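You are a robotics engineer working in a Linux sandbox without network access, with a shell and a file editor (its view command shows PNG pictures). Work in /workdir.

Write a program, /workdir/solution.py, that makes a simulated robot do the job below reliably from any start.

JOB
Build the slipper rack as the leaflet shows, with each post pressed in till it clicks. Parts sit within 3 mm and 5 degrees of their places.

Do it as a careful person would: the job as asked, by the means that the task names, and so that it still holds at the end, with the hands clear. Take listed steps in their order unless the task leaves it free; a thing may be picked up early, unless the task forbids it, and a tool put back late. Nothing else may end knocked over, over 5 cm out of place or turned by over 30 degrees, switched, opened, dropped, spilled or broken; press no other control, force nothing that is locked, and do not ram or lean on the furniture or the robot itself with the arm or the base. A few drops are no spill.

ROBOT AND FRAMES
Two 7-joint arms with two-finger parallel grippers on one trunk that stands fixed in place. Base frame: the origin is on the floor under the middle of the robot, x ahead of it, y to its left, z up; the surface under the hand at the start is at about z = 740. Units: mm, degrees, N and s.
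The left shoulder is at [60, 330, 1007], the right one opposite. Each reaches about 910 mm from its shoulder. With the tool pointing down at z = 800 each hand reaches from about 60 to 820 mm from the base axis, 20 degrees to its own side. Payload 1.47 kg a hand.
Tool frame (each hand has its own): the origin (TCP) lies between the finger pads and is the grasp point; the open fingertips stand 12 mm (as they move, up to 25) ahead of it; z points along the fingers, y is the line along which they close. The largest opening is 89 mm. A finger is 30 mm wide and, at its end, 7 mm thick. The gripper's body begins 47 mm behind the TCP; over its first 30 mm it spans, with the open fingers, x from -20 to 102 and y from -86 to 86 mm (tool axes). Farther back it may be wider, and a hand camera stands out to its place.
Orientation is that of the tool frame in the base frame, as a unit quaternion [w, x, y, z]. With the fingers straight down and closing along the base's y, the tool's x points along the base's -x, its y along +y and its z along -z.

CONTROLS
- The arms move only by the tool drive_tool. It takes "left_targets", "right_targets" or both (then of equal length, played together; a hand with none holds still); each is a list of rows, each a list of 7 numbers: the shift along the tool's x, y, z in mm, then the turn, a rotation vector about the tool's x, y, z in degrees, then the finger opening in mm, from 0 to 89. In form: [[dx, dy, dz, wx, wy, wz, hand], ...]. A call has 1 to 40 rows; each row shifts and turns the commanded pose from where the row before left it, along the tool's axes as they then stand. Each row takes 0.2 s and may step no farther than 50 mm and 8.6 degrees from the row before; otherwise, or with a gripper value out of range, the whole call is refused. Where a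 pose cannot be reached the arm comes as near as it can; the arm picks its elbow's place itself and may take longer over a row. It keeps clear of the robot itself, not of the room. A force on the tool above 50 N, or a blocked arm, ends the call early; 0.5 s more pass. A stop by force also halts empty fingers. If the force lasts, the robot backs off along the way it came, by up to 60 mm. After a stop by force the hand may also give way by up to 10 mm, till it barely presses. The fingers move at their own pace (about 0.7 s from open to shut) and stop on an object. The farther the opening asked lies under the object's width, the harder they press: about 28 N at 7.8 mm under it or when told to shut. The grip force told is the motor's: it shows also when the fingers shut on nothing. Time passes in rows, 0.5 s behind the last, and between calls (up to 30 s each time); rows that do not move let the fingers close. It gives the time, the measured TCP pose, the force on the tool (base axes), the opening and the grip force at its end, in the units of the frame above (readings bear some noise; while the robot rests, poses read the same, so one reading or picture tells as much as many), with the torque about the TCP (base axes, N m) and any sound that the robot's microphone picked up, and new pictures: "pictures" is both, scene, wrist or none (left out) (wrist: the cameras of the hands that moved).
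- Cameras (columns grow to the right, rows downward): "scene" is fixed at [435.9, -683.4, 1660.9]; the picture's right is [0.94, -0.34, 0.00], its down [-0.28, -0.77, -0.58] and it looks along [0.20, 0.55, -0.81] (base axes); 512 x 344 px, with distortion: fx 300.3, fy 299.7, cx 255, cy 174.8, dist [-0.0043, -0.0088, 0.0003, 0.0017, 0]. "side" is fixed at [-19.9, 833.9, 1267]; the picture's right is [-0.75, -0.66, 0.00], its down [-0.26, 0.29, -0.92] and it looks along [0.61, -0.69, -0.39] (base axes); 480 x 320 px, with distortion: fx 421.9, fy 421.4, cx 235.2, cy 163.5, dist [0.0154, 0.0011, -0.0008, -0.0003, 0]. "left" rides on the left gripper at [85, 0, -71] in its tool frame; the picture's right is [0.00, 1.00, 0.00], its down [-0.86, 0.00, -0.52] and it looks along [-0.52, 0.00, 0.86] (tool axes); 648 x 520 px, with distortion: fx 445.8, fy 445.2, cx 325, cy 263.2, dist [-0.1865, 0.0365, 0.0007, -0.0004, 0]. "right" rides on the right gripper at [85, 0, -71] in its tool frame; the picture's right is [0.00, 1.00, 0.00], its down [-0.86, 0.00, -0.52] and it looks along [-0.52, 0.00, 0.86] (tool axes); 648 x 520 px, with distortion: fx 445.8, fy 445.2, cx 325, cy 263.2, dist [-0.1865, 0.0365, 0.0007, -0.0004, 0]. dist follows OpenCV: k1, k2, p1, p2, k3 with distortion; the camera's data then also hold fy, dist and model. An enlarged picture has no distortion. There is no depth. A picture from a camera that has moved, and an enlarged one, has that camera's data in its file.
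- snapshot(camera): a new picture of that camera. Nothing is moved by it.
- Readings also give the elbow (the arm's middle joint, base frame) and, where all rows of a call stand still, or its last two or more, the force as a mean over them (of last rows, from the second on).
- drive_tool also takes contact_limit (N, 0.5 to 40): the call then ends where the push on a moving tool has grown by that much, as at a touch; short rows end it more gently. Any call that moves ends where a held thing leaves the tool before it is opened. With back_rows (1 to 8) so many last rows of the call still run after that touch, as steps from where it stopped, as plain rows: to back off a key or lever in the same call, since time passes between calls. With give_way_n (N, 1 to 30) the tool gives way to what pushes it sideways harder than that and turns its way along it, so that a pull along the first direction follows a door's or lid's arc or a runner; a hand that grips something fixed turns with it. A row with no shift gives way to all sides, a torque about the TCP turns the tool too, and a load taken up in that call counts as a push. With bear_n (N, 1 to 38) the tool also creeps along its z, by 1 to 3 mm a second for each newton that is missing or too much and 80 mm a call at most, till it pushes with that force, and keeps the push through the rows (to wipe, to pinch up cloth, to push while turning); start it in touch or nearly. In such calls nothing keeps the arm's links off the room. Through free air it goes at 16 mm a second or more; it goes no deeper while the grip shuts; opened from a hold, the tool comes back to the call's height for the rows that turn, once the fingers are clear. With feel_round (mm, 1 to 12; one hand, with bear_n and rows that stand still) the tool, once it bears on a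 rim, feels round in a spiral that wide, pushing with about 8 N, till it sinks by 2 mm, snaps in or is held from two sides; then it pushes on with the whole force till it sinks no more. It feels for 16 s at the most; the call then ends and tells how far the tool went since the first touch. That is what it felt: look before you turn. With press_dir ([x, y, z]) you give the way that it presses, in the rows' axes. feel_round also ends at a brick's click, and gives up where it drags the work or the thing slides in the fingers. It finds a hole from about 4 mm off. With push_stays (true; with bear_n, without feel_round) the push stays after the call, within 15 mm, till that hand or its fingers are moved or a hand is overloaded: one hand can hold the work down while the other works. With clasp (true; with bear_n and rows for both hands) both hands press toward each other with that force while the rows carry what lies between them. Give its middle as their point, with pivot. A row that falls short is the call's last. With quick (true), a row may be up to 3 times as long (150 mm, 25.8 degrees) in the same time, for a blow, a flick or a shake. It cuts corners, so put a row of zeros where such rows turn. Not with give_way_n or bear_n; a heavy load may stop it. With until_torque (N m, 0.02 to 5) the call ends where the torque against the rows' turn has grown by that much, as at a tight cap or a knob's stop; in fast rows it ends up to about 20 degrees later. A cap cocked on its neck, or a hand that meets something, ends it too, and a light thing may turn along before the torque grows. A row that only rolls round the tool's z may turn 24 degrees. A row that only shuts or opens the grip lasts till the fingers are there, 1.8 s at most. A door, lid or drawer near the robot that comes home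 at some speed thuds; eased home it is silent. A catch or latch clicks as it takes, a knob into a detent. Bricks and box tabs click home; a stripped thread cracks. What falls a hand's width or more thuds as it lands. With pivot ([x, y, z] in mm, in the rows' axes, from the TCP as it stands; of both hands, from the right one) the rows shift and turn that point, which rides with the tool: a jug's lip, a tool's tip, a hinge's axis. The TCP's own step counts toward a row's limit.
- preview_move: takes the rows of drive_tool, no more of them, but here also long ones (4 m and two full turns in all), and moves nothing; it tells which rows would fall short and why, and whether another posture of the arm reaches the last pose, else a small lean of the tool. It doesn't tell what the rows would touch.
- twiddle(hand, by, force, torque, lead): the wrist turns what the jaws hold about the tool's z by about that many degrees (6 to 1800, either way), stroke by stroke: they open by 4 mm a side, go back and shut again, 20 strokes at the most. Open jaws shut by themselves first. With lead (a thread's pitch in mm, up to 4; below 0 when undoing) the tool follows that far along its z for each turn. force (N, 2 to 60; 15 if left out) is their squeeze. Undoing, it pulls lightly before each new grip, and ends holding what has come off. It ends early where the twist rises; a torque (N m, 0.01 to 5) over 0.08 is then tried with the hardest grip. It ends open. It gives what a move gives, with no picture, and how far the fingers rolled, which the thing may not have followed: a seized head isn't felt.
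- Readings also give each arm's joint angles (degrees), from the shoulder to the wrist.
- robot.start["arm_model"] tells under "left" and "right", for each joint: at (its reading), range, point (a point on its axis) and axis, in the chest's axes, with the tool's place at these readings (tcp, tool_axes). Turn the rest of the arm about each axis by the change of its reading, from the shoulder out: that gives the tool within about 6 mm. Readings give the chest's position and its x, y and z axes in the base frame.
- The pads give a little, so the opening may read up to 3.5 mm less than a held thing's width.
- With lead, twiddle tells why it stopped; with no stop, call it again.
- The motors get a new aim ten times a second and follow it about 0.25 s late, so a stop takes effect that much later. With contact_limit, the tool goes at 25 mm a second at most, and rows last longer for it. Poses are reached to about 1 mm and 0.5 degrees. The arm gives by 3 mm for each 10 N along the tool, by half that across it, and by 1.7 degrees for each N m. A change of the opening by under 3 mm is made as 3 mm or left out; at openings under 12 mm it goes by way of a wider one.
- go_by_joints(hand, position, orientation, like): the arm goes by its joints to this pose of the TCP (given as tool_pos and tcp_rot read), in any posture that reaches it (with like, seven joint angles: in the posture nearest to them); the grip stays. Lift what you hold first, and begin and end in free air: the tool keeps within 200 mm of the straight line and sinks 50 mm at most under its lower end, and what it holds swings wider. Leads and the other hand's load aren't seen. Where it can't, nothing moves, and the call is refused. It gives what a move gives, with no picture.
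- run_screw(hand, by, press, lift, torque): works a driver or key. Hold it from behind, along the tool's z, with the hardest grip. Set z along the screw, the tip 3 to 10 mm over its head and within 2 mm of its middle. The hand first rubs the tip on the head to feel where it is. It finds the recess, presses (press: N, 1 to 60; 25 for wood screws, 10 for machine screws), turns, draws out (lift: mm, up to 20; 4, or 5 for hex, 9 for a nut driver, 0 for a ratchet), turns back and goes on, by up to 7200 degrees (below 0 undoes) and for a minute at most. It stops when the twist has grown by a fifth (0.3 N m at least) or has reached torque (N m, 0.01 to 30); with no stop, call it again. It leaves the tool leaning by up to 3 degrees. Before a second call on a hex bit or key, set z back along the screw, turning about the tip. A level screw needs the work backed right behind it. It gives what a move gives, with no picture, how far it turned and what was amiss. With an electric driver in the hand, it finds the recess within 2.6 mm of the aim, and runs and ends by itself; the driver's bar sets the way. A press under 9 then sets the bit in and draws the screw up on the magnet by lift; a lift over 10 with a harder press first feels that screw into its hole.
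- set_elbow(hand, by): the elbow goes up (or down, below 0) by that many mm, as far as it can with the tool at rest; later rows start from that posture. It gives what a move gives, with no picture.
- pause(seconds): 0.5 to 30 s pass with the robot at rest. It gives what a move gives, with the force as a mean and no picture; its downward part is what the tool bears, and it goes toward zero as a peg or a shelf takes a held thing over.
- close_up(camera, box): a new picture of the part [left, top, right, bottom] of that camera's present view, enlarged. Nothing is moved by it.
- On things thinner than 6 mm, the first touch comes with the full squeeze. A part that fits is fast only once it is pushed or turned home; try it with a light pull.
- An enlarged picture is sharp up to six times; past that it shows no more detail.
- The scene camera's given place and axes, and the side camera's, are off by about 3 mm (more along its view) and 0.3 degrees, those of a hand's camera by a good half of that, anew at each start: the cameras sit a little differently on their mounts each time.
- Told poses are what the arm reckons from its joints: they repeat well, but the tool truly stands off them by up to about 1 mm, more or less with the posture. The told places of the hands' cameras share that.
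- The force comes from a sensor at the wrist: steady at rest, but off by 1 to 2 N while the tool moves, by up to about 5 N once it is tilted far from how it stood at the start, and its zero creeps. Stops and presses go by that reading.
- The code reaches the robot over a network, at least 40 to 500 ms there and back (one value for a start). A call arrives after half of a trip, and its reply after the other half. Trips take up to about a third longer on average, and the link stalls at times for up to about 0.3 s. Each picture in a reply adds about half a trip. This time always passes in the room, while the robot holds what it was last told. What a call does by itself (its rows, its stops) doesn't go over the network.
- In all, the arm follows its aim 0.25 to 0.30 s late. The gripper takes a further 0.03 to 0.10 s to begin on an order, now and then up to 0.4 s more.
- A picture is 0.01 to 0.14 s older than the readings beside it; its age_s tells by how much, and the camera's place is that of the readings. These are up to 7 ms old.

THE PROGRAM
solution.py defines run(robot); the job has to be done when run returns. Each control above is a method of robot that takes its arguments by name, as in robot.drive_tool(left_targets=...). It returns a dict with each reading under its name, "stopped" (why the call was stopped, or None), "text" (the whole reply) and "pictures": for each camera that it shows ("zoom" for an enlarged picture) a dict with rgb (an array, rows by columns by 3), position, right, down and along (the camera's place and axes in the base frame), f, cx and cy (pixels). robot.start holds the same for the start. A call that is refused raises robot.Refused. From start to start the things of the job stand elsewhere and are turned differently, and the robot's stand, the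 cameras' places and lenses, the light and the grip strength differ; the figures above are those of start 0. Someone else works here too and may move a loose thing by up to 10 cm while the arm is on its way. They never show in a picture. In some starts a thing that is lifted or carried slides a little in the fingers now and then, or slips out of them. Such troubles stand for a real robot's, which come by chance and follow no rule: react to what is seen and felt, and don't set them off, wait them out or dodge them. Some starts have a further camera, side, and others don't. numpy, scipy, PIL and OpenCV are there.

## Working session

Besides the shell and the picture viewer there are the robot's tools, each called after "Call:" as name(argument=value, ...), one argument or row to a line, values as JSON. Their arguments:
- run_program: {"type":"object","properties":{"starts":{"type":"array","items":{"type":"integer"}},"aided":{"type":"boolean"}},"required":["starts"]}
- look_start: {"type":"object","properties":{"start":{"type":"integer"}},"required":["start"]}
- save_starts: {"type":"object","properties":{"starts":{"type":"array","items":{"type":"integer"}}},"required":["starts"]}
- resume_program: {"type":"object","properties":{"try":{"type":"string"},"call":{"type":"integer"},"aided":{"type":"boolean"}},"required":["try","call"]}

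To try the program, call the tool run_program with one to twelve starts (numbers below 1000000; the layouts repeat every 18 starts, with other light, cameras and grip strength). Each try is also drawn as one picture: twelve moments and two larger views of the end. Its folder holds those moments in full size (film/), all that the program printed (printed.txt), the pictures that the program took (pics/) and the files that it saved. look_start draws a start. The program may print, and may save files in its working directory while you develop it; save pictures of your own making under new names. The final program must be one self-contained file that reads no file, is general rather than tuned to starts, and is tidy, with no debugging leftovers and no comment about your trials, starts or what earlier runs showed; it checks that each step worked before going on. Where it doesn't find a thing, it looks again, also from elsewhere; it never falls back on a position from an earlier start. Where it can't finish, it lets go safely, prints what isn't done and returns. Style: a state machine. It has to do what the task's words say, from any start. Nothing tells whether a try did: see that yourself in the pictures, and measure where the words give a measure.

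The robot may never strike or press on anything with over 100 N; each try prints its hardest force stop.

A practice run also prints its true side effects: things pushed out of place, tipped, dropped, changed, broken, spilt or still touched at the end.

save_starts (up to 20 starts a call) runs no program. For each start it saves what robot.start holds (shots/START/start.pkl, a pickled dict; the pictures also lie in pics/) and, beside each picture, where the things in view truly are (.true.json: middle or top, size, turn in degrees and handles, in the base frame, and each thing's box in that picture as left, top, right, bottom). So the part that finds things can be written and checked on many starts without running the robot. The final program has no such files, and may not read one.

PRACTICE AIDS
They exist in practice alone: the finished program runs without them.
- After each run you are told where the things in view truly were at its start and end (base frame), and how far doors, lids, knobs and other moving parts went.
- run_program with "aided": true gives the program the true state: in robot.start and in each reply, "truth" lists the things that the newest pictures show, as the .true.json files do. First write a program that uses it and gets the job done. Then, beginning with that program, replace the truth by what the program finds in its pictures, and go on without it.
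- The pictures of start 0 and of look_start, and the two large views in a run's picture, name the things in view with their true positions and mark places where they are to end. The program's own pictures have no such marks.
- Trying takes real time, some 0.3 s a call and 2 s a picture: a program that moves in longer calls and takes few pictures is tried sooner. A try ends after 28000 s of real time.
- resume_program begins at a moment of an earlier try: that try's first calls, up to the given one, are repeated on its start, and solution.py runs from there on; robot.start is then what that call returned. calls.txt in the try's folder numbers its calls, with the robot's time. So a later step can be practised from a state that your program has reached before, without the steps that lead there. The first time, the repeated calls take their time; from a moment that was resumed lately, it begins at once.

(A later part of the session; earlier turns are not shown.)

```bash
cd /workdir && cat src/d_finding.py src/e_arm.py
```

```text
# ---------------------------------------------------------------------------------------------
# Finding things on the table
# ---------------------------------------------------------------------------------------------

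CELL = 2.0
MAP_X, MAP_Y = np.arange(260, 1100, CELL), np.arange(-720, 880, CELL)
MAP_CORNER = np.array([MAP_X[0], MAP_Y[0]])
FLAT = (6, 6, 0, 0, 0, 3)       # spreads for a thing that rests on the table


def disc(radius):
    size = 2 * int(radius / CELL) + 1
    return cv2.getStructuringElement(cv2.MORPH_ELLIPSE, (size, size))


def opened(mask, radius):
    return cv2.morphologyEx(mask.astype(np.uint8), cv2.MORPH_OPEN, disc(radius)) > 0


def largest_patch(mask):
    count, labels, stats, _ = cv2.connectedComponentsWithStats(mask.astype(np.uint8))
    if count < 2:
        return np.zeros(mask.shape, bool)
    return labels == 1 + np.argmax(stats[1:, cv2.CC_STAT_AREA])


def cells_of(points):
    return (points[..., 1::-1] - MAP_CORNER[::-1]) / CELL


def footprint(bodies, margin):
    mask = np.zeros((len(MAP_X), len(MAP_Y)), np.uint8)
    for body in bodies:
        cv2.fillConvexPoly(mask, cv2.convexHull(cells_of(body.skin()).round().astype(np.int32)), 1)
    return cv2.dilate(mask, disc(margin)) > 0


def room_in(mask):
    """For each cell, how far the mask reaches around it."""
    return cv2.distanceTransform(mask.astype(np.uint8), cv2.DIST_L2, 5) * CELL


class TopView:
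    """Views laid onto a level plane at some height over the table, as if seen from straight above."""

    def __init__(self, views, height):
        points = grid(MAP_X, MAP_Y, [TABLE_Z + height])
        total, weights = np.zeros((len(points), 3), np.float32), np.zeros(len(points), np.float32)
        for view in views:
            pixels = view.project(points)
            steepness = unit(view.camera.p - points)[:, 2]
            weight = (view.shows(pixels) * steepness ** 30).astype(np.float32)
            total += sample(view.image, pixels) * weight[:, None]
            weights += weight
        size = (len(MAP_X), len(MAP_Y))
        self.seen = (weights > 1e-12).reshape(size)
        self.image = (total / np.maximum(weights, 1e-12)[:, None]).reshape(*size, 3)

    def coloured(self, colour):
        if colour == "teal":        # its edges are told by their darkness too, but its patches by their hue alone
            return self.seen & (self.image @ np.float32([-1, 0.5, 0.5]) > 0.16)
        return self.seen & (colour_excess(self.image, colour) > 0)

    def bare(self):
        """Where the table top itself shows."""
        image = np.log(cv2.blur(self.image, (3, 3)) + 1e-3)
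        tint = length(image[..., [0, 2]] - image[..., 1:2])
        even = cv2.morphologyEx(image[..., 1], cv2.MORPH_GRADIENT, disc(4)) < 0.12
        return largest_patch(opened((tint < 0.09) & (image[..., 1] > -0.4) & even, 6))

    def table(self):
        """The table top, with what stands on it."""
        bare, hull = self.bare().astype(np.uint8), np.zeros(self.seen.shape, np.uint8)
        if bare.any():
            cv2.fillConvexPoly(hull, cv2.convexHull(cv2.findNonZero(bare)), 1)
        return cv2.dilate(hull, disc(6)) > 0

    def matches(self, body, colour, within, count, least):
        """Turned and shifted copies of a body at the origin that cover its colour best, the best first."""
        solids = [solid for solid in body.shape.solids if solid.colour == colour]
        skin = body.pose @ np.vstack([solid.skin(9.0) for solid in solids])
        half = int(length(skin[:, :2]).max() / CELL) + 8
        steps = np.arange(-half, half + 1) * CELL
        points = body.pose.inverse() @ grid(steps, steps, [skin[:, 2].mean()])
        distance = np.min([solid.distance(points) for solid in solids], axis=0).reshape(len(steps), -1)
        inside, ring = distance < 0, (distance > 5) & (distance < 13)
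        template = (inside / inside.sum() - ring / ring.sum()).astype(np.float32)
        mask = (self.coloured(colour) & within).astype(np.float32)
        yaws = np.arange(0, 180, 3.0)
        scores = np.array([cv2.filter2D(mask, -1, cv2.warpAffine(
            template, cv2.getRotationMatrix2D((half, half), yaw, 1), template.shape), borderType=cv2.BORDER_CONSTANT)
            for yaw in yaws])
        best, found = scores.max(0), []
        while len(found) < count and best.max() > least:
            row, column = np.unravel_index(best.argmax(), best.shape)
            place = level((MAP_X[row], MAP_Y[column], 0), yaws[scores[:, row, column].argmax()])
            found.append(body.moved(place))
            best[footprint(found[-1:], 14)] = 0
        return found


def notch_contrast(views, pose):
    """Above 0 where a side piece's notches open towards its +y, below 0 where they open the other way."""
    contrast = 0.0
    for view, side, notch in itertools.product(views, SIGNS, NOTCHES):
        row = grid(notch + np.array([-12, -3, 0, 3, 12]), [side * 6.2], [BAR_HEIGHT])
        pixels = view.project(pose @ row)
        if view.shows(pixels).all():
            colours = np.log(sample(view.image, pixels) + 0.05)
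            step = length(colours[1:4] - (colours[0] + colours[4]) / 2).mean()
            contrast += side * min(step, 0.5) / length(pose.p - view.camera.p) ** 2
    return contrast


def facing_right_way(views, pose):
    return pose if notch_contrast(views, pose) > 0 else pose @ level((0, 0, 0), 180)


def by_its_end(view, rod):
    """A rod's pose, shifted along the rod to where its shine ends at the end that is nearer to the camera."""
    side = np.sign((rod.inverse() @ view.camera.p)[0])
    steps, angles = np.arange(-20, 20.1, 0.25), np.radians(np.arange(-50, 51, 10))
    points = np.array([[(side * (ROD_HALF - 0.8 + step), ROD_RADIUS * np.sin(angle), ROD_RADIUS * np.cos(angle))
                        for angle in angles] for step in steps])
    shine = sample(view.channel("steel"), view.project(rod @ points)).mean(1)
    drop = shine[:-6] - shine[6:]
    if drop.max() < 0.06:
        raise Trouble("the rod's end is not to be seen")
    return rod @ Pose((side * steps[3:-3][drop.argmax()], 0, 0))


def best_views(views, point):
    """The view that looks most steeply onto a point, as a list."""
    showing = [view for view in views if view.shows(view.project(point + grid([-40, 40], [-40, 40], [0]))).all()]
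    return sorted(showing or views, key=lambda view: -unit(view.camera.p - point)[2])[:1]


def find(views, top, shape, colour, within, count, least):
    """Up to so many bodies of a shape that stand on the table."""
    found = top.matches(Body(shape, level((0, 0, TABLE_Z))), colour, within, count, least)
    for body in found:
        near = best_views(views, body.pose.p)
        body.pose = Fit(near, [body], [colour], body.pose, FLAT, reach=8).pose
        if shape in SIDE_PIECES:
            body.pose = facing_right_way(near, body.pose)
    return found


def find_leaflet(top, table, known):
    """A box around the large thing on the table that is no part of the kit."""
    strange = table & top.seen & ~top.bare() & ~footprint(known, 45)
    patch = largest_patch(opened(strange, 18))
    if patch.sum() * CELL ** 2 < 3000:
        return []
    middle, size, angle = cv2.minAreaRect(np.float32(np.argwhere(patch) * CELL + MAP_CORNER))
    box = Box((-size[0] / 2, size[0] / 2), (-size[1] / 2, size[1] / 2), (0, 270))
    return [Body(Shape("leaflet", [box]), level((*middle, TABLE_Z), angle))]


# ---------------------------------------------------------------------------------------------
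# The arms
# ---------------------------------------------------------------------------------------------

TOOL_LENGTH, WRIST_OFFSET, ARM_LENGTH = 247.0, 76.0, 648.0
MOST_TWIST = 145.0      # of the hand, from the heading at which its camera is farthest from the shoulder
OPEN, SHUT = 89.0, 0.0
ROWS_IN_CALL = 40


class Trouble(Exception):
    """A step did not go as it should."""


class Dropped(Trouble):
    """The held part has left the fingers."""


def hand_frame(heading, pitch=0.0, roll=0.0):
    """Fingers down, camera towards the heading; with pitch, the fingers point towards the heading too."""
    return turn(heading * Z) @ turn(-pitch * Y) @ turn(roll * X) @ np.diag([1.0, -1.0, -1.0])


def heading_and_lean(frame):
    lean = turn_onto(-Z, frame[:, 2])
    return bearing((turn(-lean) @ frame)[:, 0]), lean


def backed_off(pose, distance):
    return pose @ Pose((0, 0, -distance))


def eye_at(point, heading=0.0):
    """The hand's pose at which its camera looks straight down from a point."""
    frame = hand_frame(heading, CAMERA_SLANT)
    return Pose(point - frame @ CAMERA_MOUNT.p, frame)


class Arm:
    def __init__(self, robot, side):
        self.robot, self.side = robot, side
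        self.sign = 1 if side == "left" else -1
        self.shoulder = np.array([60.0, 330.0 * self.sign, 1007.0])
        self.calibration = Calibration()
        self.grip = OPEN        # the opening asked for
        self.held = None        # the held part, in the tool's frame
        self.clicked = False
        self.read(robot.start)

    # What the arm can reach

    def wrist(self, points, axes):
        flange = points - TOOL_LENGTH * axes
        back = self.shoulder - flange
        return flange + WRIST_OFFSET * unit(back - axes * (back * axes).sum(-1, keepdims=True))

    def slack(self, points, axes):
        """How much farther the arm could stretch with the TCP at these points and the fingers along these axes."""
        return ARM_LENGTH - length(self.wrist(points, axes) - self.shoulder)

    def outward(self, point):
        return bearing(point - self.shoulder)

    def twist(self, pose):
        return wrap(heading_and_lean(pose.R)[0] - self.outward(backed_off(pose, TOOL_LENGTH / 2).p))

    def strain(self, pose):
        """How awkward it is to work at a pose and a little above it; infinite where it cannot be done."""
        slack, twist = self.slack(pose.p + np.outer([0, 40], Z), pose.R[:, 2]).min(), abs(self.twist(pose))
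        if slack < 10 or twist > MOST_TWIST:
            return np.inf
        return max(0, 40 - slack) * 0.7 + max(0, twist - 100) * 0.2 + twist * 0.02 + angle_between(pose.R[:, 2], -Z)

    def within_reach(self, pose):
        inward = -direction(self.outward(pose.p))
        for pull in range(0, 400, 5):
            if self.slack(pose.p + pull * inward, pose.R[:, 2]) > 10:
                break
        return pose.shifted(pull * inward)

    def clearance(self, pose, opening, obstacles, held=None):
        """The least gap between the arm at a pose, with what it holds, and the table or the obstacles' points."""
        hand, local = hand_shape(opening), pose.inverse() @ obstacles
        gaps = [40.0, (pose @ hand.skin)[:, 2].min() - TABLE_Z + 5]
        near = local[(np.abs(local - (25, 0, -130)) < (125, 135, 195)).all(1)]
        if len(near):
            gaps.append(hand.distance(near).min())
        wrist = self.wrist(pose.p, pose.R[:, 2])
        high = obstacles[obstacles[:, 2] > min(wrist[2], self.shoulder[2]) - 100]
        if len(high):
            elbow = (wrist + self.shoulder) / 2 + 60 * Z
            gaps.append(Cylinder(wrist, elbow, 1).distance(high).min() - 60)
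        if held:
            skin = held.skin()
            near = local[((local > skin.min(0) - 30) & (local < skin.max(0) + 30)).all(1)]
            gaps.append((pose @ skin)[:, 2].min() - TABLE_Z + 5)
            if len(near):
                gaps.append(held.distance(near).min())
        return min(gaps)

    # Talking to the robot

    def read(self, reply):
        w, x, y, z = reply[f"{self.side}_tcp_rot"]
        self.told = Pose(reply[f"{self.side}_tool_pos"], Rotation.from_quat([x, y, z, w]).as_matrix())
        self.force = np.array(reply[f"{self.side}_contact_force"], float)
        self.opening = reply[f"{self.side}_gripper_width"]
        self.wrist_angle = self.sign * reply[f"{self.side}_joint angles"][6]
        self.stopped = reply.get("stopped")
        heard = [line for line in reply.get("text", "").splitlines() if "heard" in line]
        self.clicked |= any("snap" in line or "click" in line for line in heard)

    @property
    def pose(self):
        return self.calibration.true(self.told)

    def call(self, steps, **options):
        rows = [[*map(float, step), self.grip] for step in steps]
        reply = self.robot.drive_tool(**{f"{self.side}_targets": rows}, **options)
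        self.read(reply)
        if self.held and self.opening < GRIPS[self.held.shape][2] - 5:
            name, self.held = self.held.shape.name, None
            raise Dropped(f"the {name} slipped out of the fingers")
        return reply

    def rest(self, rows=2, **options):
        return self.call(np.zeros((rows, 6)), **options)

    def set_grip(self, opening):
        self.grip = float(opening)
        self.rest(1)

    def look(self):
        view = View(self.rest(pictures="wrist")["pictures"][self.side], self.calibration, round(self.opening))
        self.told = view.told
        return view

    # Moving

    def trace(self, corners, step=32.0):
        """Poses along straight lines from the present pose, turning the way that keeps the wrist off its limit."""
        def state(pose, near):
            heading, lean = heading_and_lean(pose.R)
            twist = self.twist(pose)
            return np.r_[pose.p, lean, self.outward(pose.p) + wrap(heading - twist - self.outward(pose.p))
                         + near + wrap(twist - near)]

        poses, last = [], state(self.pose, self.wrist_angle)
        for index, corner in enumerate(corners):
            unturned = index == 0 and length(turn_vector(corner.R @ self.pose.R.T)) < 5
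            new = state(corner, self.wrist_angle if unturned else 0)
            count = int(np.ceil(max(length(new[:3] - last[:3]) / step, length(new[3:] - last[3:]) / 7, 1e-6)))
            for now in np.linspace(last, new, count + 1)[1:]:
                poses.append(Pose(now[:3], turn(now[3:6]) @ hand_frame(now[6])))
            last = new
        return poses

    def follow(self, poses, settle=0, **options):
        """Drives through the poses; tells whether nothing stopped it."""
        told = [self.told, *map(self.calibration.told, poses)]
        steps = [a.inverse() @ b for a, b in zip(told, told[1:])]
        steps = [np.r_[step.p, turn_vector(step.R)] for step in steps] + [np.zeros(6)] * settle
        for first in range(0, len(steps), ROWS_IN_CALL):
            self.call(steps[first:first + ROWS_IN_CALL], **options)
            if self.stopped:
                return False
        return True

    def slide(self, *corners, step=16.0):
        """Moves in straight lines through free air."""
        if not self.follow(self.trace(corners, step), settle=1):
            raise Trouble(f"the {self.side} hand was stopped on its way")

    def rise(self, height):
        self.slide(self.within_reach(self.pose.shifted(height * Z)))

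    def feel(self, goal, limit, step=2.0):
        """Moves slowly to the goal, or until the push against the hand has grown by the limit."""
        return self.follow(self.trace([goal], step), contact_limit=limit)

    def bear(self, force, rows):
        """Pushes straight down with a force, giving way to all sides."""
        self.rest(rows, bear_n=force, give_way_n=1.5, press_dir=[*map(float, -Z @ self.told.R)])

    def travel(self, goal, bodies, opening=None):
        """Goes up, across and down to the goal, as low as keeps the arm well clear of the bodies."""
        self.grip = self.grip if opening is None else float(opening)
        obstacles, width = skins(bodies), round(self.opening if self.held else max(self.opening, self.grip))

        def gap(poses):
            return min(self.clearance(pose, width, obstacles, self.held) for pose in poses)

        start, routes = self.pose, []
        at_ends = min(gap([start, goal]), 10) - 1
        for height in max(start.p[2], goal.p[2]) + np.array([0, 25, 50, 80, 110, 150, 200, 260, 330]):
            up, over = (self.within_reach(pose.shifted((height - pose.p[2]) * Z)) for pose in (start, goal))
            poses = self.trace([up, over, goal])
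            across = [pose for pose in poses if pose.p[2] > height - 1]
            routes.append((min(gap(across) - 20, gap(poses) - at_ends), poses))
            if routes[-1][0] >= 0:
                break
        shortfall, poses = max(routes, key=lambda route: route[0])
        if shortfall < 0 and gap(poses) < min(at_ends, 2):
            raise Trouble(f"the {self.side} hand has no free way")
        if not self.follow(poses, settle=1):
            raise Trouble(f"the {self.side} hand was stopped on its way")
        for _ in range(2):
            if length(self.pose.p - goal.p) > 1.5 or length(turn_vector(self.pose.R @ goal.R.T)) > 0.6:
                self.slide(goal)
        if length(self.pose.p - goal.p) > 8:
            raise Trouble(f"the {self.side} hand cannot get to its goal")

    def park(self, bodies):
        goal = Pose((330, 540 * self.sign, 1120), hand_frame(30 * self.sign))
        if length(self.pose.p - goal.p) > 20:
            self.travel(goal, bodies)
```

```bash
cd /workdir && cat src/f_planning.py
```

```text
# ---------------------------------------------------------------------------------------------
# Planning
# ---------------------------------------------------------------------------------------------

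def open_for(shape):
    """The fingers' opening on the way to a part and away from it."""
    return {POST: 32, TEAL: 32, PINK: 32}.get(shape, 29)


def stands(part):
    return part.pose.R[2, 2] > 0.9


def clear_of_table(pose, opening):
    """The pose, backed off along the fingers as far as their tips need."""
    tips = pose @ grid([-15, 15], [-opening / 2 - 7, opening / 2 + 7], [fingertip_reach(opening)])
    return backed_off(pose, max(0, TABLE_Z + 2.5 - tips[:, 2].min()) / -pose.R[2, 2])


def grasps(part, roughly=True):
    """The hand's poses for taking a part, each with the pose that the part then has in the hand.

    The fingers turn a long part about its length until it lies roughly flat between them, so they may come at
    a roll where that is good enough.
    """
    point, depth, _ = GRIPS[part.shape]
    point, along = part.pose @ point, part.pose.R[:, 2 if part.shape is POST else 0]
    headings, pitches, rolls = bearing(along) + np.array([0, 180]), (0, 10, -10, 20, 30), (0, 12, -12, 22, -22, 32, -32)
    if part.shape is POST and stands(part):
        headings, pitches, rolls = range(0, 360, 15), (0, 10, 20), (0,)
    elif part.shape is BASE or not roughly:
        rolls = (0,)
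    for heading, pitch, roll in itertools.product(headings, pitches, rolls):
        rolled = clear_of_table(backed_off(Pose(point, hand_frame(heading, pitch, roll)), depth), open_for(part.shape))
        square = backed_off(Pose(point, hand_frame(heading, pitch)), length(rolled.p - point))
        yield rolled, square.inverse() @ part.pose


def alike(shape, pose):
    """The poses in which a part looks the same as in this one."""
    step = {POST: 20, ROD: 180, BASE: 180}.get(shape, 360)
    return [pose @ level((0, 0, 0), yaw) for yaw in range(0, 360, step)]


class Move:
    """How an arm takes a part to a goal. With a place, the goal is given in the base's frame."""

    def __init__(self, arm, part, grasp, hold, goal):
        self.arm, self.part, self.hold, self.goal = arm, part, hold, goal
        self.grasp = part.pose.inverse() @ grasp
        self.place = None
        self.tries = 0


def grasp_gap(arm, part, grasp, obstacles):
    return min(arm.clearance(backed_off(grasp, back), open_for(part.shape), obstacles) for back in (0, 25))


def can_take(arm, part, bodies):
    obstacles = skins(bodies)
    return any(arm.strain(grasp) < 28 and grasp_gap(arm, part, grasp, obstacles) > 5 for grasp, _ in grasps(part))


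def plan_move(arm, part, goals, others, roughly=True):
    """The least awkward way to take a part to one of the goals without touching the others, or None."""
    before, after = skins([part, *others]), skins(others)
    options = []
    for grasp, hold in grasps(part, roughly):
        strain = arm.strain(grasp)
        if strain < np.inf:
            options.append((strain, grasp, hold))
    best, least = None, np.inf
    for strain, grasp, hold in sorted(options, key=lambda option: option[0]):
        if strain > least:
            break
        gap = grasp_gap(arm, part, grasp, before)
        if gap < 1.5:
            continue
        strain += 4 * max(0, 6 - gap)
        releases = [(arm.strain(goal @ hold.inverse()), goal) for goal in goals]
        for more, goal in sorted(releases, key=lambda release: release[0]):
            if strain + more >= least:
                break
            if arm.clearance(goal @ hold.inverse(), open_for(part.shape), after) > 3:
                best, least = Move(arm, part, grasp, hold, goal), strain + more
    return best


def plan_press(arm, part, bodies):
    """The pose at which the shut fingertips just touch the top of a part."""
    top, obstacles = part.pose @ (0, 0, TOPS[part.shape]), skins(body for body in bodies if body is not part)
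    headings = [heading_and_lean(arm.pose.R)[0]]
    if part.shape is POST:
        headings += list(arm.outward(top) + np.arange(-90, 91, 30))
    poses = []
    for heading, pitch in itertools.product(headings, (0, 10, 20, -10)):
        frame = hand_frame(heading, pitch)
        poses.append(Pose(top - frame @ (-15 * np.sign(pitch), 0, fingertip_reach(SHUT)), frame))
    for pose in sorted(poses, key=arm.strain):
        if arm.strain(pose) < np.inf and arm.clearance(pose.shifted(4 * Z), SHUT, obstacles) > 1:
            return pose
    raise Trouble(f"the top of the {part.shape.name} is out of reach")


def room_at(room, points):
    return sample(room, cells_of(points))


def least_effort(arm, points, along, pitches):
    """How awkward it is to work at the points, with the fingers pitched outward along these directions."""
    outward = unit((points - arm.shoulder) * (1, 1, 0))
    along = outward if along is None else along * np.sign((along * outward).sum(-1, keepdims=True))
    efforts = []
    for pitch in np.radians(pitches):
        slack = arm.slack(points, np.sin(pitch) * along - np.cos(pitch) * Z)
        efforts.append(np.degrees(pitch) + np.maximum(0, 40 - slack) + 20 * np.maximum(0, 18 - slack))
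    return np.min(efforts, axis=0)


def choose_site(left, right, table, base, fixed, loose):
    """A place for the base where the arms reach the whole rack and the fewest loose parts are in the way."""
    sites = np.vstack([[*base.pose.p[:2], base.pose.yaw], grid(np.arange(420, 700, 8), np.arange(-150, 350, 8),
                                                               np.arange(0, 180, 6))])
    along = direction(sites[:, 2])
    across = np.cross(Z, along)

    def at(x, y, height=0.0):
        return np.c_[sites[:, :2], np.full(len(sites), TABLE_Z + height)] + x * along + y * across

    top = STEPS[-1][0].pose.p[2] + 50
    cost = sum(0.5 * least_effort(left, at(x, y, top - 15), None, (0, 10, 20)) for x, y in CORNERS)
    cost += sum(least_effort(left, at(s * HALF_LENGTH, 0, top), across, (0, 10)) for s in SIGNS)
    cost += sum(0.3 * least_effort(right, at(0, y, top), along, (0, 10, 20)) for y in NOTCHES)
    rim = np.stack([at(x, y) for x in span(HALF_LENGTH, 30) for y in span(HALF_WIDTH, 30)])
    cost += 20 * np.maximum(0, 32 - room_at(room_in(table), rim).min(0))
    room = room_at(room_in(~footprint(fixed, 0)), rim).min(0)
    cost += 20 * np.maximum(0, 38 - room) + 0.4 * np.maximum(0, 75 - room)
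    for part in loose:
        room = room_at(room_in(~footprint([part], 0)), rim).min(0)
        cost += 14 * (room < 36) + 6 * (room < 70)
    cost[0] -= 8
    x, y, yaw = sites[np.argmin(cost)]
    return level((x, y, TABLE_Z), yaw)


def spare_spots(arm, table, taken, site):
    """Free spots far from the site for a long part, lying across the arm so that it can be taken from either end."""
    spots = grid(np.arange(380, 720, 10), np.arange(-100, 800, 10), [TABLE_Z], np.arange(45, 136, 15))
    middles, slants = spots[:, :3], spots[:, 3]
    yaws = bearing((middles - arm.shoulder).T) + slants
    free = room_in(table & ~footprint(taken, 0))
    room = np.min([room_at(free, middles + x * direction(yaws)) + 0.1 * abs(x) for x in (-80, -40, 0, 40, 80)], axis=0)
    worth = np.minimum(room, 46) + 0.06 * length(middles - site.p) - 0.12 * np.abs(slants - 90)
    worth[(room < 34) | (arm.slack(middles + 100 * Z, -Z) < 30)] = -np.inf
    poses = []
    while len(poses) < 8 and worth.max() > -np.inf:
        best = worth.argmax()
        poses.append(level(middles[best], yaws[best]))
        worth[length(middles - middles[best]) < 30] = -np.inf
    return poses
```

```bash
cd /workdir && cat src/g_builder.py; cat dev/devlog.py; cat build.py resume.py dev/rv.py dev/off.py dev/t5.py
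```

```text
# ---------------------------------------------------------------------------------------------
# The job, as a state machine: each state is a method that returns the next one
# ---------------------------------------------------------------------------------------------

SURVEY_EYES = {"right": [(610, -420, 1260), (610, -140, 1260)],
               "left": [(580, 170, 1260), (570, 530, 1260), (800, 420, 1200)]}
SURVEY_SHIFTS = [(0, 0, 0), (-70, 90, 0), (60, -90, -20)]
HOVER = 12.0            # of a part over its seat
MOST_PRESS = 43.0
MOST_TROUBLES = 30


class Builder:
    def __init__(self, robot):
        self.left, self.right = Arm(robot, "left"), Arm(robot, "right")
        self.table = None
        self.base = None
        self.site = None        # where the base is to stand
        self.fixtures = []
        self.loose = []
        self.built = {}         # the part in each filled place
        self.calibrated = False
        self.move = None
        self.troubles = 0
        self.failed_surveys = 0

    def run(self, state):
        while state:
            try:
                state = state()
            except Trouble as trouble:
                state = self.recover(trouble)

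    # What is where

    def rack(self):
        return [self.base, *self.built.values()] if self.base else []

    def bodies(self, without=None):
        return [body for body in (*self.fixtures, *self.loose, *self.rack()) if body is not without]

    def side_pieces(self):
        return [part for part in self.loose if part.shape in SIDE_PIECES]

    def shift_rack(self, motion):
        for body in self.rack():
            body.pose = motion @ body.pose

    def use(self, arm):
        """Gets the other arm out of the way."""
        (self.right if arm is self.left else self.left).park(self.bodies())
        return arm

    # States that prepare the work

    def survey(self):
        """Looks over the whole table and finds the kit."""
        shift = SURVEY_SHIFTS[self.failed_surveys % len(SURVEY_SHIFTS)]
        views = []
        for arm in (self.right, self.left):
            self.use(arm)
            for eye in SURVEY_EYES[arm.side]:
                arm.travel(arm.within_reach(eye_at(np.add(eye, shift))), self.bodies(), OPEN)
                views.append(arm.look())
        try:
            self.take_stock(views)
        except Trouble:
            self.failed_surveys += 1
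            raise
        return self.choose if self.built else self.arrange

    def take_stock(self, views):
        top = TopView(views, 18)
        self.table = top.table()

        def expect(shape, colour, count, least):
            found = find(views, top, shape, colour, self.table, count, least)
            if len(found) < count:
                raise Trouble(f"the {shape.name} is not to be seen")
            return found

        self.base, = expect(BASE, "black", 1, 0.6)
        holder, = expect(HOLDER, "wood", 1, 0.4)
        cradle = Body(CRADLE, expect(ROD_ROW, "steel", 1, 0.55)[0].pose)
        posts = [Body(POST, holder.pose @ Pose(slot)) for slot in HOLDER_SLOTS]
        rods = [Body(ROD, cradle.pose @ Pose(slot)) for slot in CRADLE_SLOTS]
        self.loose = [*expect(TEAL, "teal", 2, 0.55), *expect(PINK, "pink", 2, 0.55), *posts, *rods]
        self.fixtures = [holder, cradle]
        self.fixtures += find_leaflet(top, self.table, self.bodies())

    def arrange(self):
        """Clears a site that both arms reach, and takes the base there."""
        if self.site is None:
            movable = [piece for piece in self.side_pieces() if can_take(self.left, piece, self.bodies())]
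            fixed = [body for body in self.bodies(self.base) if body not in movable]
            self.site = choose_site(self.left, self.right, self.table, self.base, fixed, movable)
        base = Body(BASE, self.site)
        rack = [base, *(place.moved(self.site) for place in PLACES)]
        for piece in self.side_pieces():
            in_the_way = (footprint([piece], 14) & footprint([base], 0)).any()
            if in_the_way or can_take(self.left, piece, [piece]) and not can_take(self.left, piece, [piece, *rack]):
                self.move = self.plan_aside(piece)
                if self.move:
                    return self.locate
                if in_the_way:
                    self.site = None
                    raise Trouble(f"a {piece.shape.name} is in the base's way")
        off = self.site.inverse() @ self.base.pose
        if length(off.p) > 14 or abs(wrap(off.yaw, 180)) > 5:
            self.move = plan_move(self.left, self.base, alike(BASE, self.site), self.bodies(self.base))
            self.move = self.move or plan_move(self.right, self.base, alike(BASE, self.site), self.bodies(self.base))
            if not self.move:
                raise Trouble("the base cannot be taken to its site")
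            return self.locate
        return self.choose if self.calibrated else self.calibrate

    def plan_aside(self, piece):
        others = self.bodies(piece)
        taken = [*others, Body(Shape("site", [Box((-205, 205), (-130, 130), (0, 1))]), self.site)]
        for spot in spare_spots(self.left, self.table, taken, self.site):
            move = plan_move(self.left, piece, alike(BASE, spot), others)
            if move:
                return move
        return None

    def calibrate(self):
        """Works out how the hands' cameras sit, from views of the base from all round."""
        middle = self.base.pose.p
        for arm in (self.left, self.right):
            self.use(arm)
            outward = arm.outward(middle)
            poses = [Pose(middle + 70 * direction(outward + twist) + height * Z, hand_frame(outward + twist))
                     for twist, height in ((-100, 250), (0, 170), (100, 250))]
            poses += [eye_at(middle + height * Z, outward) for height in (300, 480)]
            views = []
            for pose in poses:
                arm.travel(arm.within_reach(pose), self.bodies(), OPEN)
                views.append(arm.look())
            calibration, share = calibrate(views, self.base.pose)
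            if share < 0.6:
                raise Trouble("the base is not where it was")
            arm.calibration = calibration
        self.calibrated = True
        return self.survey

    def choose(self):
        """Picks the next place to fill, in the leaflet's order, and the part and the grasp for it."""
        places = next((step for step in STEPS if any(place not in self.built for place in step)), None)
        if places is None:
            return self.finish
        places = [place for place in places if place not in self.built]
        shape = places[0].shape
        arm = self.right if shape is ROD else self.left
        parts = sorted((part for part in self.loose if part.shape is shape), key=self.urgency)
        for part, place in itertools.product(parts, places):
            self.move = plan_move(arm, part, alike(shape, self.base.pose @ place.pose), self.bodies(part), shape is ROD)
            if self.move:
                self.move.place, self.move.goal = place, self.base.pose.inverse() @ self.move.goal
                return self.locate
        for part in parts if shape in SIDE_PIECES else ():
            self.move = self.plan_aside(part)
            if self.move:
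                return self.locate
        raise Trouble(f"no {shape.name} can be taken to its place")

    def urgency(self, part):
        """Lowest for the parts that would hinder the next steps most."""
        hindered = [piece.pose.p for piece in self.loose if piece.shape is TEAL and part.shape is POST]
        return min([length(part.pose.p - self.base.pose.p) - 100, *(length(part.pose.p - p) for p in hindered)])

    # States that move one part

    def locate(self):
        """Measures the part from just above, with the hand turned as it will take it."""
        move, part = self.move, self.move.part
        arm = self.use(move.arm)
        grasp = part.pose @ move.grasp
        if part.shape is ROD:
            eye = self.over_rod_end(grasp, part.pose)
        else:
            eye = backed_off(grasp, {POST: 55, BASE: 150}.get(part.shape, 75))
        arm.travel(arm.within_reach(eye), self.bodies(), open_for(part.shape))
        view = arm.look()
        colours = {POST: ["wood", "cap"], ROD: ["steel"], BASE: ["black"], TEAL: ["teal"], PINK: ["pink"]}[part.shape]
        spreads = {POST: (3, 3, 0, 0, 0, 0.3), ROD: (0, 3, 0, 0, 0, 0.1)}.get(part.shape, FLAT)
        group = [part]
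        if part.shape is POST:
            group = [body for body in (*self.fixtures, *self.loose) if body.shape in (HOLDER, POST)]
        looks = [Body(ROD_SHINE, part.pose)] if part.shape is ROD else group
        fit = Fit([view], looks, colours, part.pose, spreads, [body for body in self.bodies() if body not in group], 22)
        if not fit.good(0.5, 25):
            raise Trouble(f"the {part.shape.name} is not where it was")
        for body in group:
            body.pose = fit.motion @ body.pose
        if part.shape is ROD:
            part.pose = by_its_end(view, part.pose)
        if part.shape in SIDE_PIECES and notch_contrast([view], part.pose) < 0:
            part.pose = part.pose @ level((0, 0, 0), 180)
            return self.choose if move.place else self.arrange
        return self.grasp

    @staticmethod
    def over_rod_end(hand, rod):
        """The hand shifted to where its camera has a rod's nearer end in view."""
        end = rod.p - ROD_HALF * rod.R[:, 0] * np.sign(rod.R[:, 0] @ hand.R[:, 0])
        return Pose(end - hand.R @ (25, 0, 85), hand.R)

    def grasp(self):
        move, arm, part = self.move, self.move.arm, self.move.part
        grasp = part.pose @ move.grasp
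        arm.travel(backed_off(grasp, 50), self.bodies())
        if not arm.feel(grasp, 8, 4.0) and length(arm.pose.p - grasp.p) > 3:
            arm.slide(backed_off(arm.pose, 50))
            raise Trouble(f"the fingers met something on the way to the {part.shape.name}")
        arm.set_grip(SHUT)
        if abs(arm.opening - GRIPS[part.shape][2]) > 3.5:
            arm.set_grip(open_for(part.shape))
            arm.slide(backed_off(arm.pose, 50))
            raise Trouble(f"the fingers missed the {part.shape.name}")
        arm.held = Body(part.shape, move.hold)
        arm.slide(arm.pose.shifted(40 * Z), step=8.0)
        return self.align if move.place else self.set_down

    def set_down(self):
        """Stands the held part on the table."""
        move, arm, part = self.move, self.move.arm, self.move.part
        goal = move.goal @ move.hold.inverse()
        arm.travel(goal.shifted(55 * Z), self.bodies(part))
        arm.feel(goal.shifted(8 * Z), 7, 4.0)
        if not arm.stopped:
            arm.feel(goal.shifted(-3 * Z), 6, 1.5)
        if arm.pose.p[2] > goal.p[2] + 12:
            raise Trouble(f"something is under the {part.shape.name}")
        part.pose = move.goal
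        self.let_go(arm)
        return self.choose if self.built else self.arrange

    def let_go(self, arm):
        opening, arm.held = open_for(arm.held.shape), None
        arm.set_grip(opening)
        arm.rise(45)

    def align(self):
        """Measures the held part and its seat in one picture, from close beside the seat."""
        move, arm, shape = self.move, self.move.arm, self.move.part.shape
        seat = self.base.pose @ move.goal
        hand = seat @ arm.held.pose.inverse()
        if shape is ROD:
            eye = self.over_rod_end(hand, seat)
        else:
            aside = hand.R[:, 1] * np.sign(hand.R[:, 1] @ (self.base.pose.p - seat.p)) * (-34 if shape is POST else 45)
            eye = hand.shifted(aside + (DEPTHS[shape] + HOVER + 4) * Z)
        arm.travel(arm.within_reach(eye), self.bodies(move.part))
        view = arm.look()
        held = self.measure_held(arm, view)
        frame = Pose(seat.p, self.base.pose.R)
        fit = Fit([view], self.rack(), ["black", "teal", "pink", "cap"], frame, (4, 4, 0, 0, 0, 1.5), [held], 18)
        if not fit.good(0.5):
            raise Trouble("the rack is not where it was")
        self.shift_rack(fit.motion)
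        return self.insert

    def measure_held(self, arm, view):
        held = arm.held.moved(view.tool)
        if held.shape is not ROD:
            colours = ["cap", "black"] if held.shape is POST else [held.shape.solids[0].colour]
            tilt = 3.0 if self.move.tries else 0.3
            fit = Fit([view], [held], colours, view.tool, (0.8, 0.5, 4, 0.15, tilt, 0.1), reach=30)
            if fit.good(0.4, 20):
                held = held.moved(fit.motion)
                arm.held = held.moved(view.tool.inverse())
        return held

    def insert(self):
        move, arm, shape = self.move, self.move.arm, self.move.part.shape
        seat = self.base.pose @ move.goal
        hand, depth = seat @ arm.held.pose.inverse(), DEPTHS[shape]
        over = hand.shifted((depth + HOVER) * Z)
        arm.slide(Pose(np.r_[over.p[:2], max(over.p[2], arm.pose.p[2])], over.R), over, step=16.0)
        arm.slide(hand.shifted((depth + 6) * Z), step=3.0)
        arm.clicked = False
        arm.follow(arm.trace([hand.shifted((depth + 4) * Z), hand.shifted(-2 * Z)], 2.0), contact_limit=4)
        for _ in range(3):
            before = arm.pose.p[2]
            if before - hand.p[2] < 4:
                break
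            arm.bear(9, 4)
            if before - arm.pose.p[2] < 0.5:
                break
        if arm.force[2] > 3:
            arm.bear(1, 3)
        if arm.pose.p[2] - hand.p[2] > depth - 7 and shape is not ROD:
            arm.slide(over)
            move.tries += 1
            if move.tries < 4:
                return self.align
            raise Trouble(f"the {shape.name} does not go in")
        move.part.pose = self.base.pose @ move.place.pose
        self.let_go(arm)
        return self.press

    def press(self):
        """Presses the part home with the shut fingertips, a post until it clicks, and feels how high it stands."""
        move, arm, part = self.move, self.move.arm, self.move.part
        touch = plan_press(arm, part, self.bodies())
        arm.travel(touch.shifted(22 * Z), self.bodies(), SHUT)
        arm.slide(touch.shifted(12 * Z))
        unloaded = arm.force
        if arm.feel(touch.shifted(-6 * Z), 5, 1.5) and (arm.force - unloaded)[2] < 2:
            arm.rise(30)
            raise Trouble(f"the {part.shape.name} is not in its place")
        for force in (26, 38, 38) if part.shape is POST else (10,):
            if not (part.shape is POST and arm.clicked):
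                arm.bear(force, 5)
        proud = arm.pose.p[2] - touch.p[2]
        arm.bear(1, 6 if part.shape is POST else 3)
        arm.rise(25)
        if not (arm.clicked if part.shape is POST else proud < 3):
            raise Trouble(f"the {part.shape.name} stands {proud:.0f} mm proud of its place")
        self.loose.remove(part)
        self.built[move.place] = part
        return self.choose

    # Ends

    def recover(self, trouble):
        print(f"Trouble: {trouble}")
        return None

    def finish(self):
        for arm in (self.right, self.left):
            arm.park(self.bodies())
        print("The rack is built.")


def run(robot):
    builder = Builder(robot)
    builder.run(builder.survey)
# ---- development logging ----
import pickle,re,time as _time,traceback
_LOG=open('log.txt','w');_V=[];_S={'t':0,'n':0,'state':''}
np.set_printoptions(precision=1,suppress=True,linewidth=200)
def log(*a): print(*a,file=_LOG,flush=True)
def _pp(P):
    h,l=heading_and_lean(P.R) if P.R[2,2]<0 else (P.yaw,turn_onto(Z,P.R[:,2]));return '%s h%.1f l%.1f'%(P.p,h,length(l))
_call=Arm.call
def call(self,steps,**k):
    _S['n']+=1
    r=self.robot.drive_tool
    class R:
        def drive_tool(_,**kk):
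            rep=r(**kk);_S['t']=rep['t'];_S['rep']=rep;return rep
    real=self.robot;self.robot=R()
    try: return _call(self,steps,**k)
    finally:
        self.robot=real;rep=_S['rep']
        ex=[l[:42] if "force on the tool changed" in l else l[:260] for l in rep['text'].split('\n') if not l.startswith(('left_','right_','chest','t:','left joints','right joints')) and l.strip()]
        log('    #%d %s n%d'%(_S['n'],self.side[0],len(steps)),_pp(self.pose),'F',self.force,'w',self.opening,'j7 %d el %d'%(self.wrist_angle,rep[self.side+'_elbow'][2]),ex or '',rep[self.side+'_joint angles'] if 'reach' in rep['text'] else '')
Arm.call=call
_look=Arm.look
def look(self):
    v=_look(self);b=_S['B']
    _V.append(dict(state=_S['state'],side=self.side,pic=_S['rep']['pictures'][self.side],opening=round(self.opening),cal=(self.calibration.mount.p,self.calibration.mount.R,self.calibration.tilt),
        bodies=[(x.shape.name,x.pose.p,x.pose.R,x in b.rack(),b.move is not None and x is b.move.part) for x in b.bodies() if x.shape.name!='leaflet'],held=self.held and (self.held.shape.name,self.held.pose.p,self.held.pose.R),truth=_S['rep'].get('truth')))
    v.index=len(_V)-1;return v
Arm.look=look
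_fit=Fit.__init__
def fit(self,views,bodies,colours,*a,**k):
    _fit(self,views,bodies,colours,*a,**k)
    log('   fit v%s %s %s'%([getattr(v,'index',None) for v in views],bodies[0].shape.name,'+'.join(colours)),self.change,'share %.2f n %d'%(self.share,self.matched),_pp(self.pose))
Fit.__init__=fit
_cal=calibrate
def calibrate(views,base):
    c,s=_cal(views,base);log('   cal',c.mount.p,turn_vector(CAMERA_MOUNT.R.T@c.mount.R)*10,turn_vector(c.tilt)*10,'share %.2f'%s);return c,s
import io,base64,zlib
_ST=[]
def _names():
    d={k:v for k,v in globals().items() if isinstance(v,Shape)}
    d.update({'P%d'%i:p for i,p in enumerate(PLACES)});return d
def _dump(b):
    ids={id(v):k for k,v in _names().items()};ids[id(b.left.robot)]='robot'
    ids.update({id(v):'C'+k for k,v in globals().items() if isinstance(v,type) and v.__module__==__name__})
    class P(pickle.Pickler):
        def persistent_id(_,o): return ids.get(id(o))
    f=io.BytesIO();P(f,2).dump(b);return zlib.compress(f.getvalue())
def _load(data,robot):
    d=_names();d['robot']=robot
    class U(pickle.Unpickler):
        def persistent_load(_,k): return d[k] if k in d else globals()[k[1:]]
    return U(io.BytesIO(zlib.decompress(data))).load()
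def _wrap(name):
    f=getattr(Builder,name)
    def g(self,*a):
        _S['state']=name;_S['B']=self;m=self.move
        if name!='recover': _ST.append((_S['n'],name,_dump(self)))
        log('>',name,'t',_S['t'],'call',_S['n'],*(a or ()),*([m.part.shape.name,m.part.pose.p,'->',m.goal.p] if m and name in('locate',) else []))
        return f(self,*a)
    setattr(Builder,name,g)
for _n in 'survey arrange calibrate choose locate grasp set_down align insert press recover finish search inspect give_up find_rack put_back'.split():
    if hasattr(Builder,_n): _wrap(_n)
_run=run
def run(robot):
    try:
        if '_RESUME' in globals():
            _S['n'],name,data=_RESUME;b=_load(data,robot);_S['B']=b
            if 'experiment' in globals(): experiment(b)
            else: b.run(getattr(b,name))
        else: _run(robot)
    except Exception: log(traceback.format_exc());print('CRASH',traceback.format_exc()[-300:])
    finally: pickle.dump(_V,open('views.pkl','wb'));pickle.dump(_ST,open('states.pkl','wb'))
import glob,sys
src=''.join(open(f).read() for f in sorted(glob.glob('/workdir/src/*.py')))
open('/workdir/dev/sol.py','w').write(src)
extra=''.join('\n\n'+open(f).read() for f in sys.argv[1:])
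open('/workdir/solution.py','w').write(src.rstrip()+'\n'+extra)
# resume.py run call [state] [extra files]: build solution.py that resumes from the saved state
import sys,pickle,subprocess
run,call=sys.argv[1],int(sys.argv[2]);extra=[a for a in sys.argv[3:] if a.endswith('.py')];name=[a for a in sys.argv[3:] if not a.endswith('.py')]
st=[s for s in pickle.load(open(f'runs/{run}/states.pkl','rb')) if s[0]==call and (not name or s[1]==name[0])]
print([s[:2] for s in st])
open('dev/_resume.py','w').write('_RESUME=%r\n'%(st[0],))
subprocess.run(['python','build.py','dev/devlog.py','dev/_resume.py',*extra])
from off import *
SH={s.name:s for s in(BASE,POST,ROD,TEAL,PINK,HOLDER,CRADLE)}
def load(run):
    out=[]
    for d in pickle.load(open(f'/workdir/runs/{run}/views.pkl','rb')):
        c=Calibration();c.mount=Pose(d['cal'][0],d['cal'][1]);c.tilt=d['cal'][2]
        v=View(d['pic'],c,d['opening']);v.state=d['state'];v.side=d['side'];v.truth=d.get('truth');v.cal=c
        v.bodies=[Body(SH[n],Pose(p,R)) for n,p,R,_,_ in d['bodies']]
        v.rack=[b for b,x in zip(v.bodies,d['bodies']) if x[3]];v.part=next((b for b,x in zip(v.bodies,d['bodies']) if x[4]),None)
        v.held=d['held'] and Body(SH[d['held'][0]],v.tool@Pose(*d['held'][1:]));out.append(v)
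    return out
def overlay(v,sc=1):
    im=draw(v,(),sc,False).copy();bs=[b for b in v.bodies if not(v.held and b is v.part)]+([v.held] if v.held else [])
    for b in bs:
        for c in b.shape.colours-{None}:
            for p in v.outline(b,c,bs)[1]: im[tuple(((p[::-1]+.5)*sc-.5).round().astype(int))]=(0,255,255) if b is v.held or b is v.part else (255,0,0)
    return im
def sheet(ims,cols,out='/workdir/v/a.png'):
    while len(ims)%cols: ims.append(ims[0]*0)
    cv2.imwrite(out,np.vstack([np.hstack(ims[i:i+cols]) for i in range(0,len(ims),cols)]))
if __name__=='__main__':
    # rv.py cols scale run:idx ...
    ims=[];cache={}
    for a in sys.argv[3:]:
        r,ix=a.split(':')
        if r not in cache: cache[r]=load(r)
        for i in ix.split(','):
            v=cache[r][int(i)];im=overlay(v,float(sys.argv[2]));cv2.putText(im,f'{r} {i} {v.state}',(3,14),0,.5,(0,255,255),1);ims.append(im)
    sheet(ims,int(sys.argv[1]))
import sys,pickle,json,glob,subprocess,time
sys.path.insert(0,'/workdir/dev')
open('/workdir/dev/sol.py','w').write(''.join(open(f).read() for f in sorted(glob.glob('/workdir/src/*.py'))))
from sol import *
np.set_printoptions(precision=2,suppress=True,linewidth=160)
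def truth(s):
    seen={}
    for f in glob.glob(f'/workdir/shots/{s%18}/pics/*.true.json'):
        for t in json.load(open(f))['things']: seen[(t['name'],tuple(t['centre']))]=t
    out={}
    for k in sorted(seen): out.setdefault(k[0].split()[0] if 'side' in k[0] else k[0].split()[1],[]).append(seen[k])
    return out
def draw(view,edges=(),sc=2,mask=True):
    im=cv2.resize(view.rgb[:,:,::-1],None,fx=sc,fy=sc,interpolation=cv2.INTER_CUBIC)
    if mask:
        cs,_=cv2.findContours(cv2.resize(view.hidden,None,fx=sc,fy=sc).astype(np.uint8),cv2.RETR_LIST,cv2.CHAIN_APPROX_SIMPLE);cv2.drawContours(im,cs,-1,(255,0,0),1)
    for e in edges:
        if e.view is not view: continue
        m=e.misses(Pose())
        for p,mm in zip(e.pixels,m): cv2.circle(im,tuple(((p+.5)*sc-.5).round().astype(int)),1,(0,255,0) if abs(mm)<1 else (0,0,255),-1)
    return im
from off import *
class Rob:
    start={s+k:v for s in('left','right') for k,v in(('_tcp_rot',[0,1,0,0]),('_tool_pos',[400,0,1100]),('_contact_force',[0,0,0]),('_gripper_width',89),('_joint angles',[0]*7))}
def world(s):
    T=truth(s);b=Builder(Rob());x0=T['rod'][0]['centre'][0];dy=round((min(r['centre'][1] for r in T['rod'])+394)/50)*50
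    b.table=(MAP_X[:,None]>x0-218)&(MAP_Y[None]>dy-620)&(MAP_Y[None]<dy+680)&(MAP_X[:,None]<1090)
    t=T['base'][0];b.base=Body(BASE,level([*t['centre'][:2],740],t['yaw']))
    h=Body(HOLDER,level((x0+120,dy+345,740),90));c=Body(CRADLE,level((x0,dy-295,740)))
    b.fixtures=[h,c,Body(Shape('leaflet',[Box((0,200),(-210,210),(0,270))]),level((x0+225,dy-63,740)))]
    b.loose=[Body(S,level([*t['centre'][:2],740],t['yaw']-90)) for S,k in((TEAL,'teal'),(PINK,'pink')) for t in T[k]]+[Body(POST,h.pose@Pose(p)) for p in HOLDER_SLOTS]+[Body(ROD,c.pose@Pose(p)) for p in CRADLE_SLOTS]
    b.calibrated=True;return b
if __name__=='__main__':
  ims=[]
  for s in map(int,sys.argv[1:] or range(18)):
    b=world(s);state=b.arrange;line='';t0=time.time();n=0
    try:
        while state!=b.finish and n<80:
            n+=1;state=state()
            if state==b.locate:
                m=b.move;g=m.part.pose@m.grasp;goal=b.base.pose@m.goal if m.place else m.goal;r=goal@m.hold.inverse()
                line+=' %s%s%d/%d'%('' if m.place else '*',m.part.shape.name[:2],m.arm.strain(g),m.arm.strain(r))
                m.part.pose=goal
                if m.place:
                    b.loose.remove(m.part);b.built[m.place]=m.part;m.arm.told=r;plan_press(m.arm,m.part,b.bodies())
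                elif m.part is b.base: pass
                state=b.choose if b.built else b.arrange
                if len(b.built)==1 and m.place:
                    im=(footprint(b.bodies(),0)*120+b.table*100).astype(np.uint8)[::-1,::-1][100:];ims.append(cv2.resize(im,None,fx=.4,fy=.4,interpolation=cv2.INTER_AREA))
    except Trouble as e: line+=' TROUBLE '+str(e)
    print(s,b.site and (b.site.p[:2],round(b.site.yaw)),'%.0fs'%(time.time()-t0),line,flush=True)
  while len(ims)%3: ims.append(ims[0]*0)
  cv2.imwrite('v/a.png',np.vstack([np.hstack(ims[i:i+3]) for i in range(0,len(ims),3)]))
```

```bash
cd /workdir && ls -la --time-style=full-iso runs | tail -30; ls runs/016*18* | head -30; nproc
```

```text
drwxr-xr-x  4 agent agent 4096 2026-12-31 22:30:12.407741213 +0000 007_start6
drwxr-xr-x  4 agent agent 4096 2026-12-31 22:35:05.779753586 +0000 008_start0
drwxr-xr-x  4 agent agent 4096 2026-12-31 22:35:07.299753651 +0000 008_start12
drwxr-xr-x  4 agent agent 4096 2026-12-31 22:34:50.267752932 +0000 008_start15
drwxr-xr-x  4 agent agent 4096 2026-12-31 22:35:02.015753428 +0000 008_start17
drwxr-xr-x  4 agent agent 4096 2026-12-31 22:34:49.355752894 +0000 008_start5
drwxr-xr-x  4 agent agent 4096 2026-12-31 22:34:55.791753165 +0000 008_start7
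drwxr-xr-x  4 agent agent 4096 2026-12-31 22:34:46.247752763 +0000 008_start8
drwxr-xr-x  4 agent agent 4096 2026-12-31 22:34:46.395752769 +0000 008_start9
drwxr-xr-x  4 agent agent 4096 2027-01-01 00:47:04.376087580 +0000 009_start17
drwxr-xr-x  4 agent agent 4096 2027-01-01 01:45:51.672236355 +0000 010_start17
drwxr-xr-x  4 agent agent 4096 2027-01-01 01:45:45.136236079 +0000 010_start7
drwxr-xr-x  4 agent agent 4096 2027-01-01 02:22:03.604327964 +0000 011_start17
drwxr-xr-x  4 agent agent 4096 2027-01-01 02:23:54.556332643 +0000 011_start7
drwxr-xr-x  4 agent agent 4096 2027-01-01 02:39:57.828373273 +0000 012_start17
drwxr-xr-x  4 agent agent 4096 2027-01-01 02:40:04.880373570 +0000 012_start7
drwxr-xr-x  4 agent agent 4096 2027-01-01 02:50:30.648399964 +0000 013_start17
drwxr-xr-x  4 agent agent 4096 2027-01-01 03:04:40.268435799 +0000 013_start7
drwxr-xr-x  4 agent agent 4096 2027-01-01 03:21:18.752477914 +0000 014_start17
drwxr-xr-x  3 agent agent 4096 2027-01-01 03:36:53.836517354 +0000 015_start7
drwxr-xr-x  4 agent agent 4096 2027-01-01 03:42:45.380532182 +0000 016_start18
drwxr-xr-x  4 agent agent 4096 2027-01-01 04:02:38.460582504 +0000 016_start19
drwxr-xr-x  4 agent agent 4096 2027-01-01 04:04:44.508587820 +0000 016_start20
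drwxr-xr-x  4 agent agent 4096 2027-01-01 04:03:38.384585031 +0000 016_start21
drwxr-xr-x  4 agent agent 4096 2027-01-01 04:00:52.800578047 +0000 016_start22
drwxr-xr-x  4 agent agent 4096 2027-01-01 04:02:25.516581958 +0000 016_start23
drwxr-xr-x  4 agent agent 4096 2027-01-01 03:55:58.120565618 +0000 016_start24
drwxr-xr-x  4 agent agent 4096 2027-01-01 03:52:57.032557980 +0000 016_start26
drwxr-xr-x  4 agent agent 4096 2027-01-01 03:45:11.732538355 +0000 016_start27
drwxr-xr-x  3 agent agent 4096 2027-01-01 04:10:22.644602082 +0000 017_start27
calls.txt
film
film.png
log.txt
pics
printed.txt
solution.py
states.pkl
views.pkl
2
```

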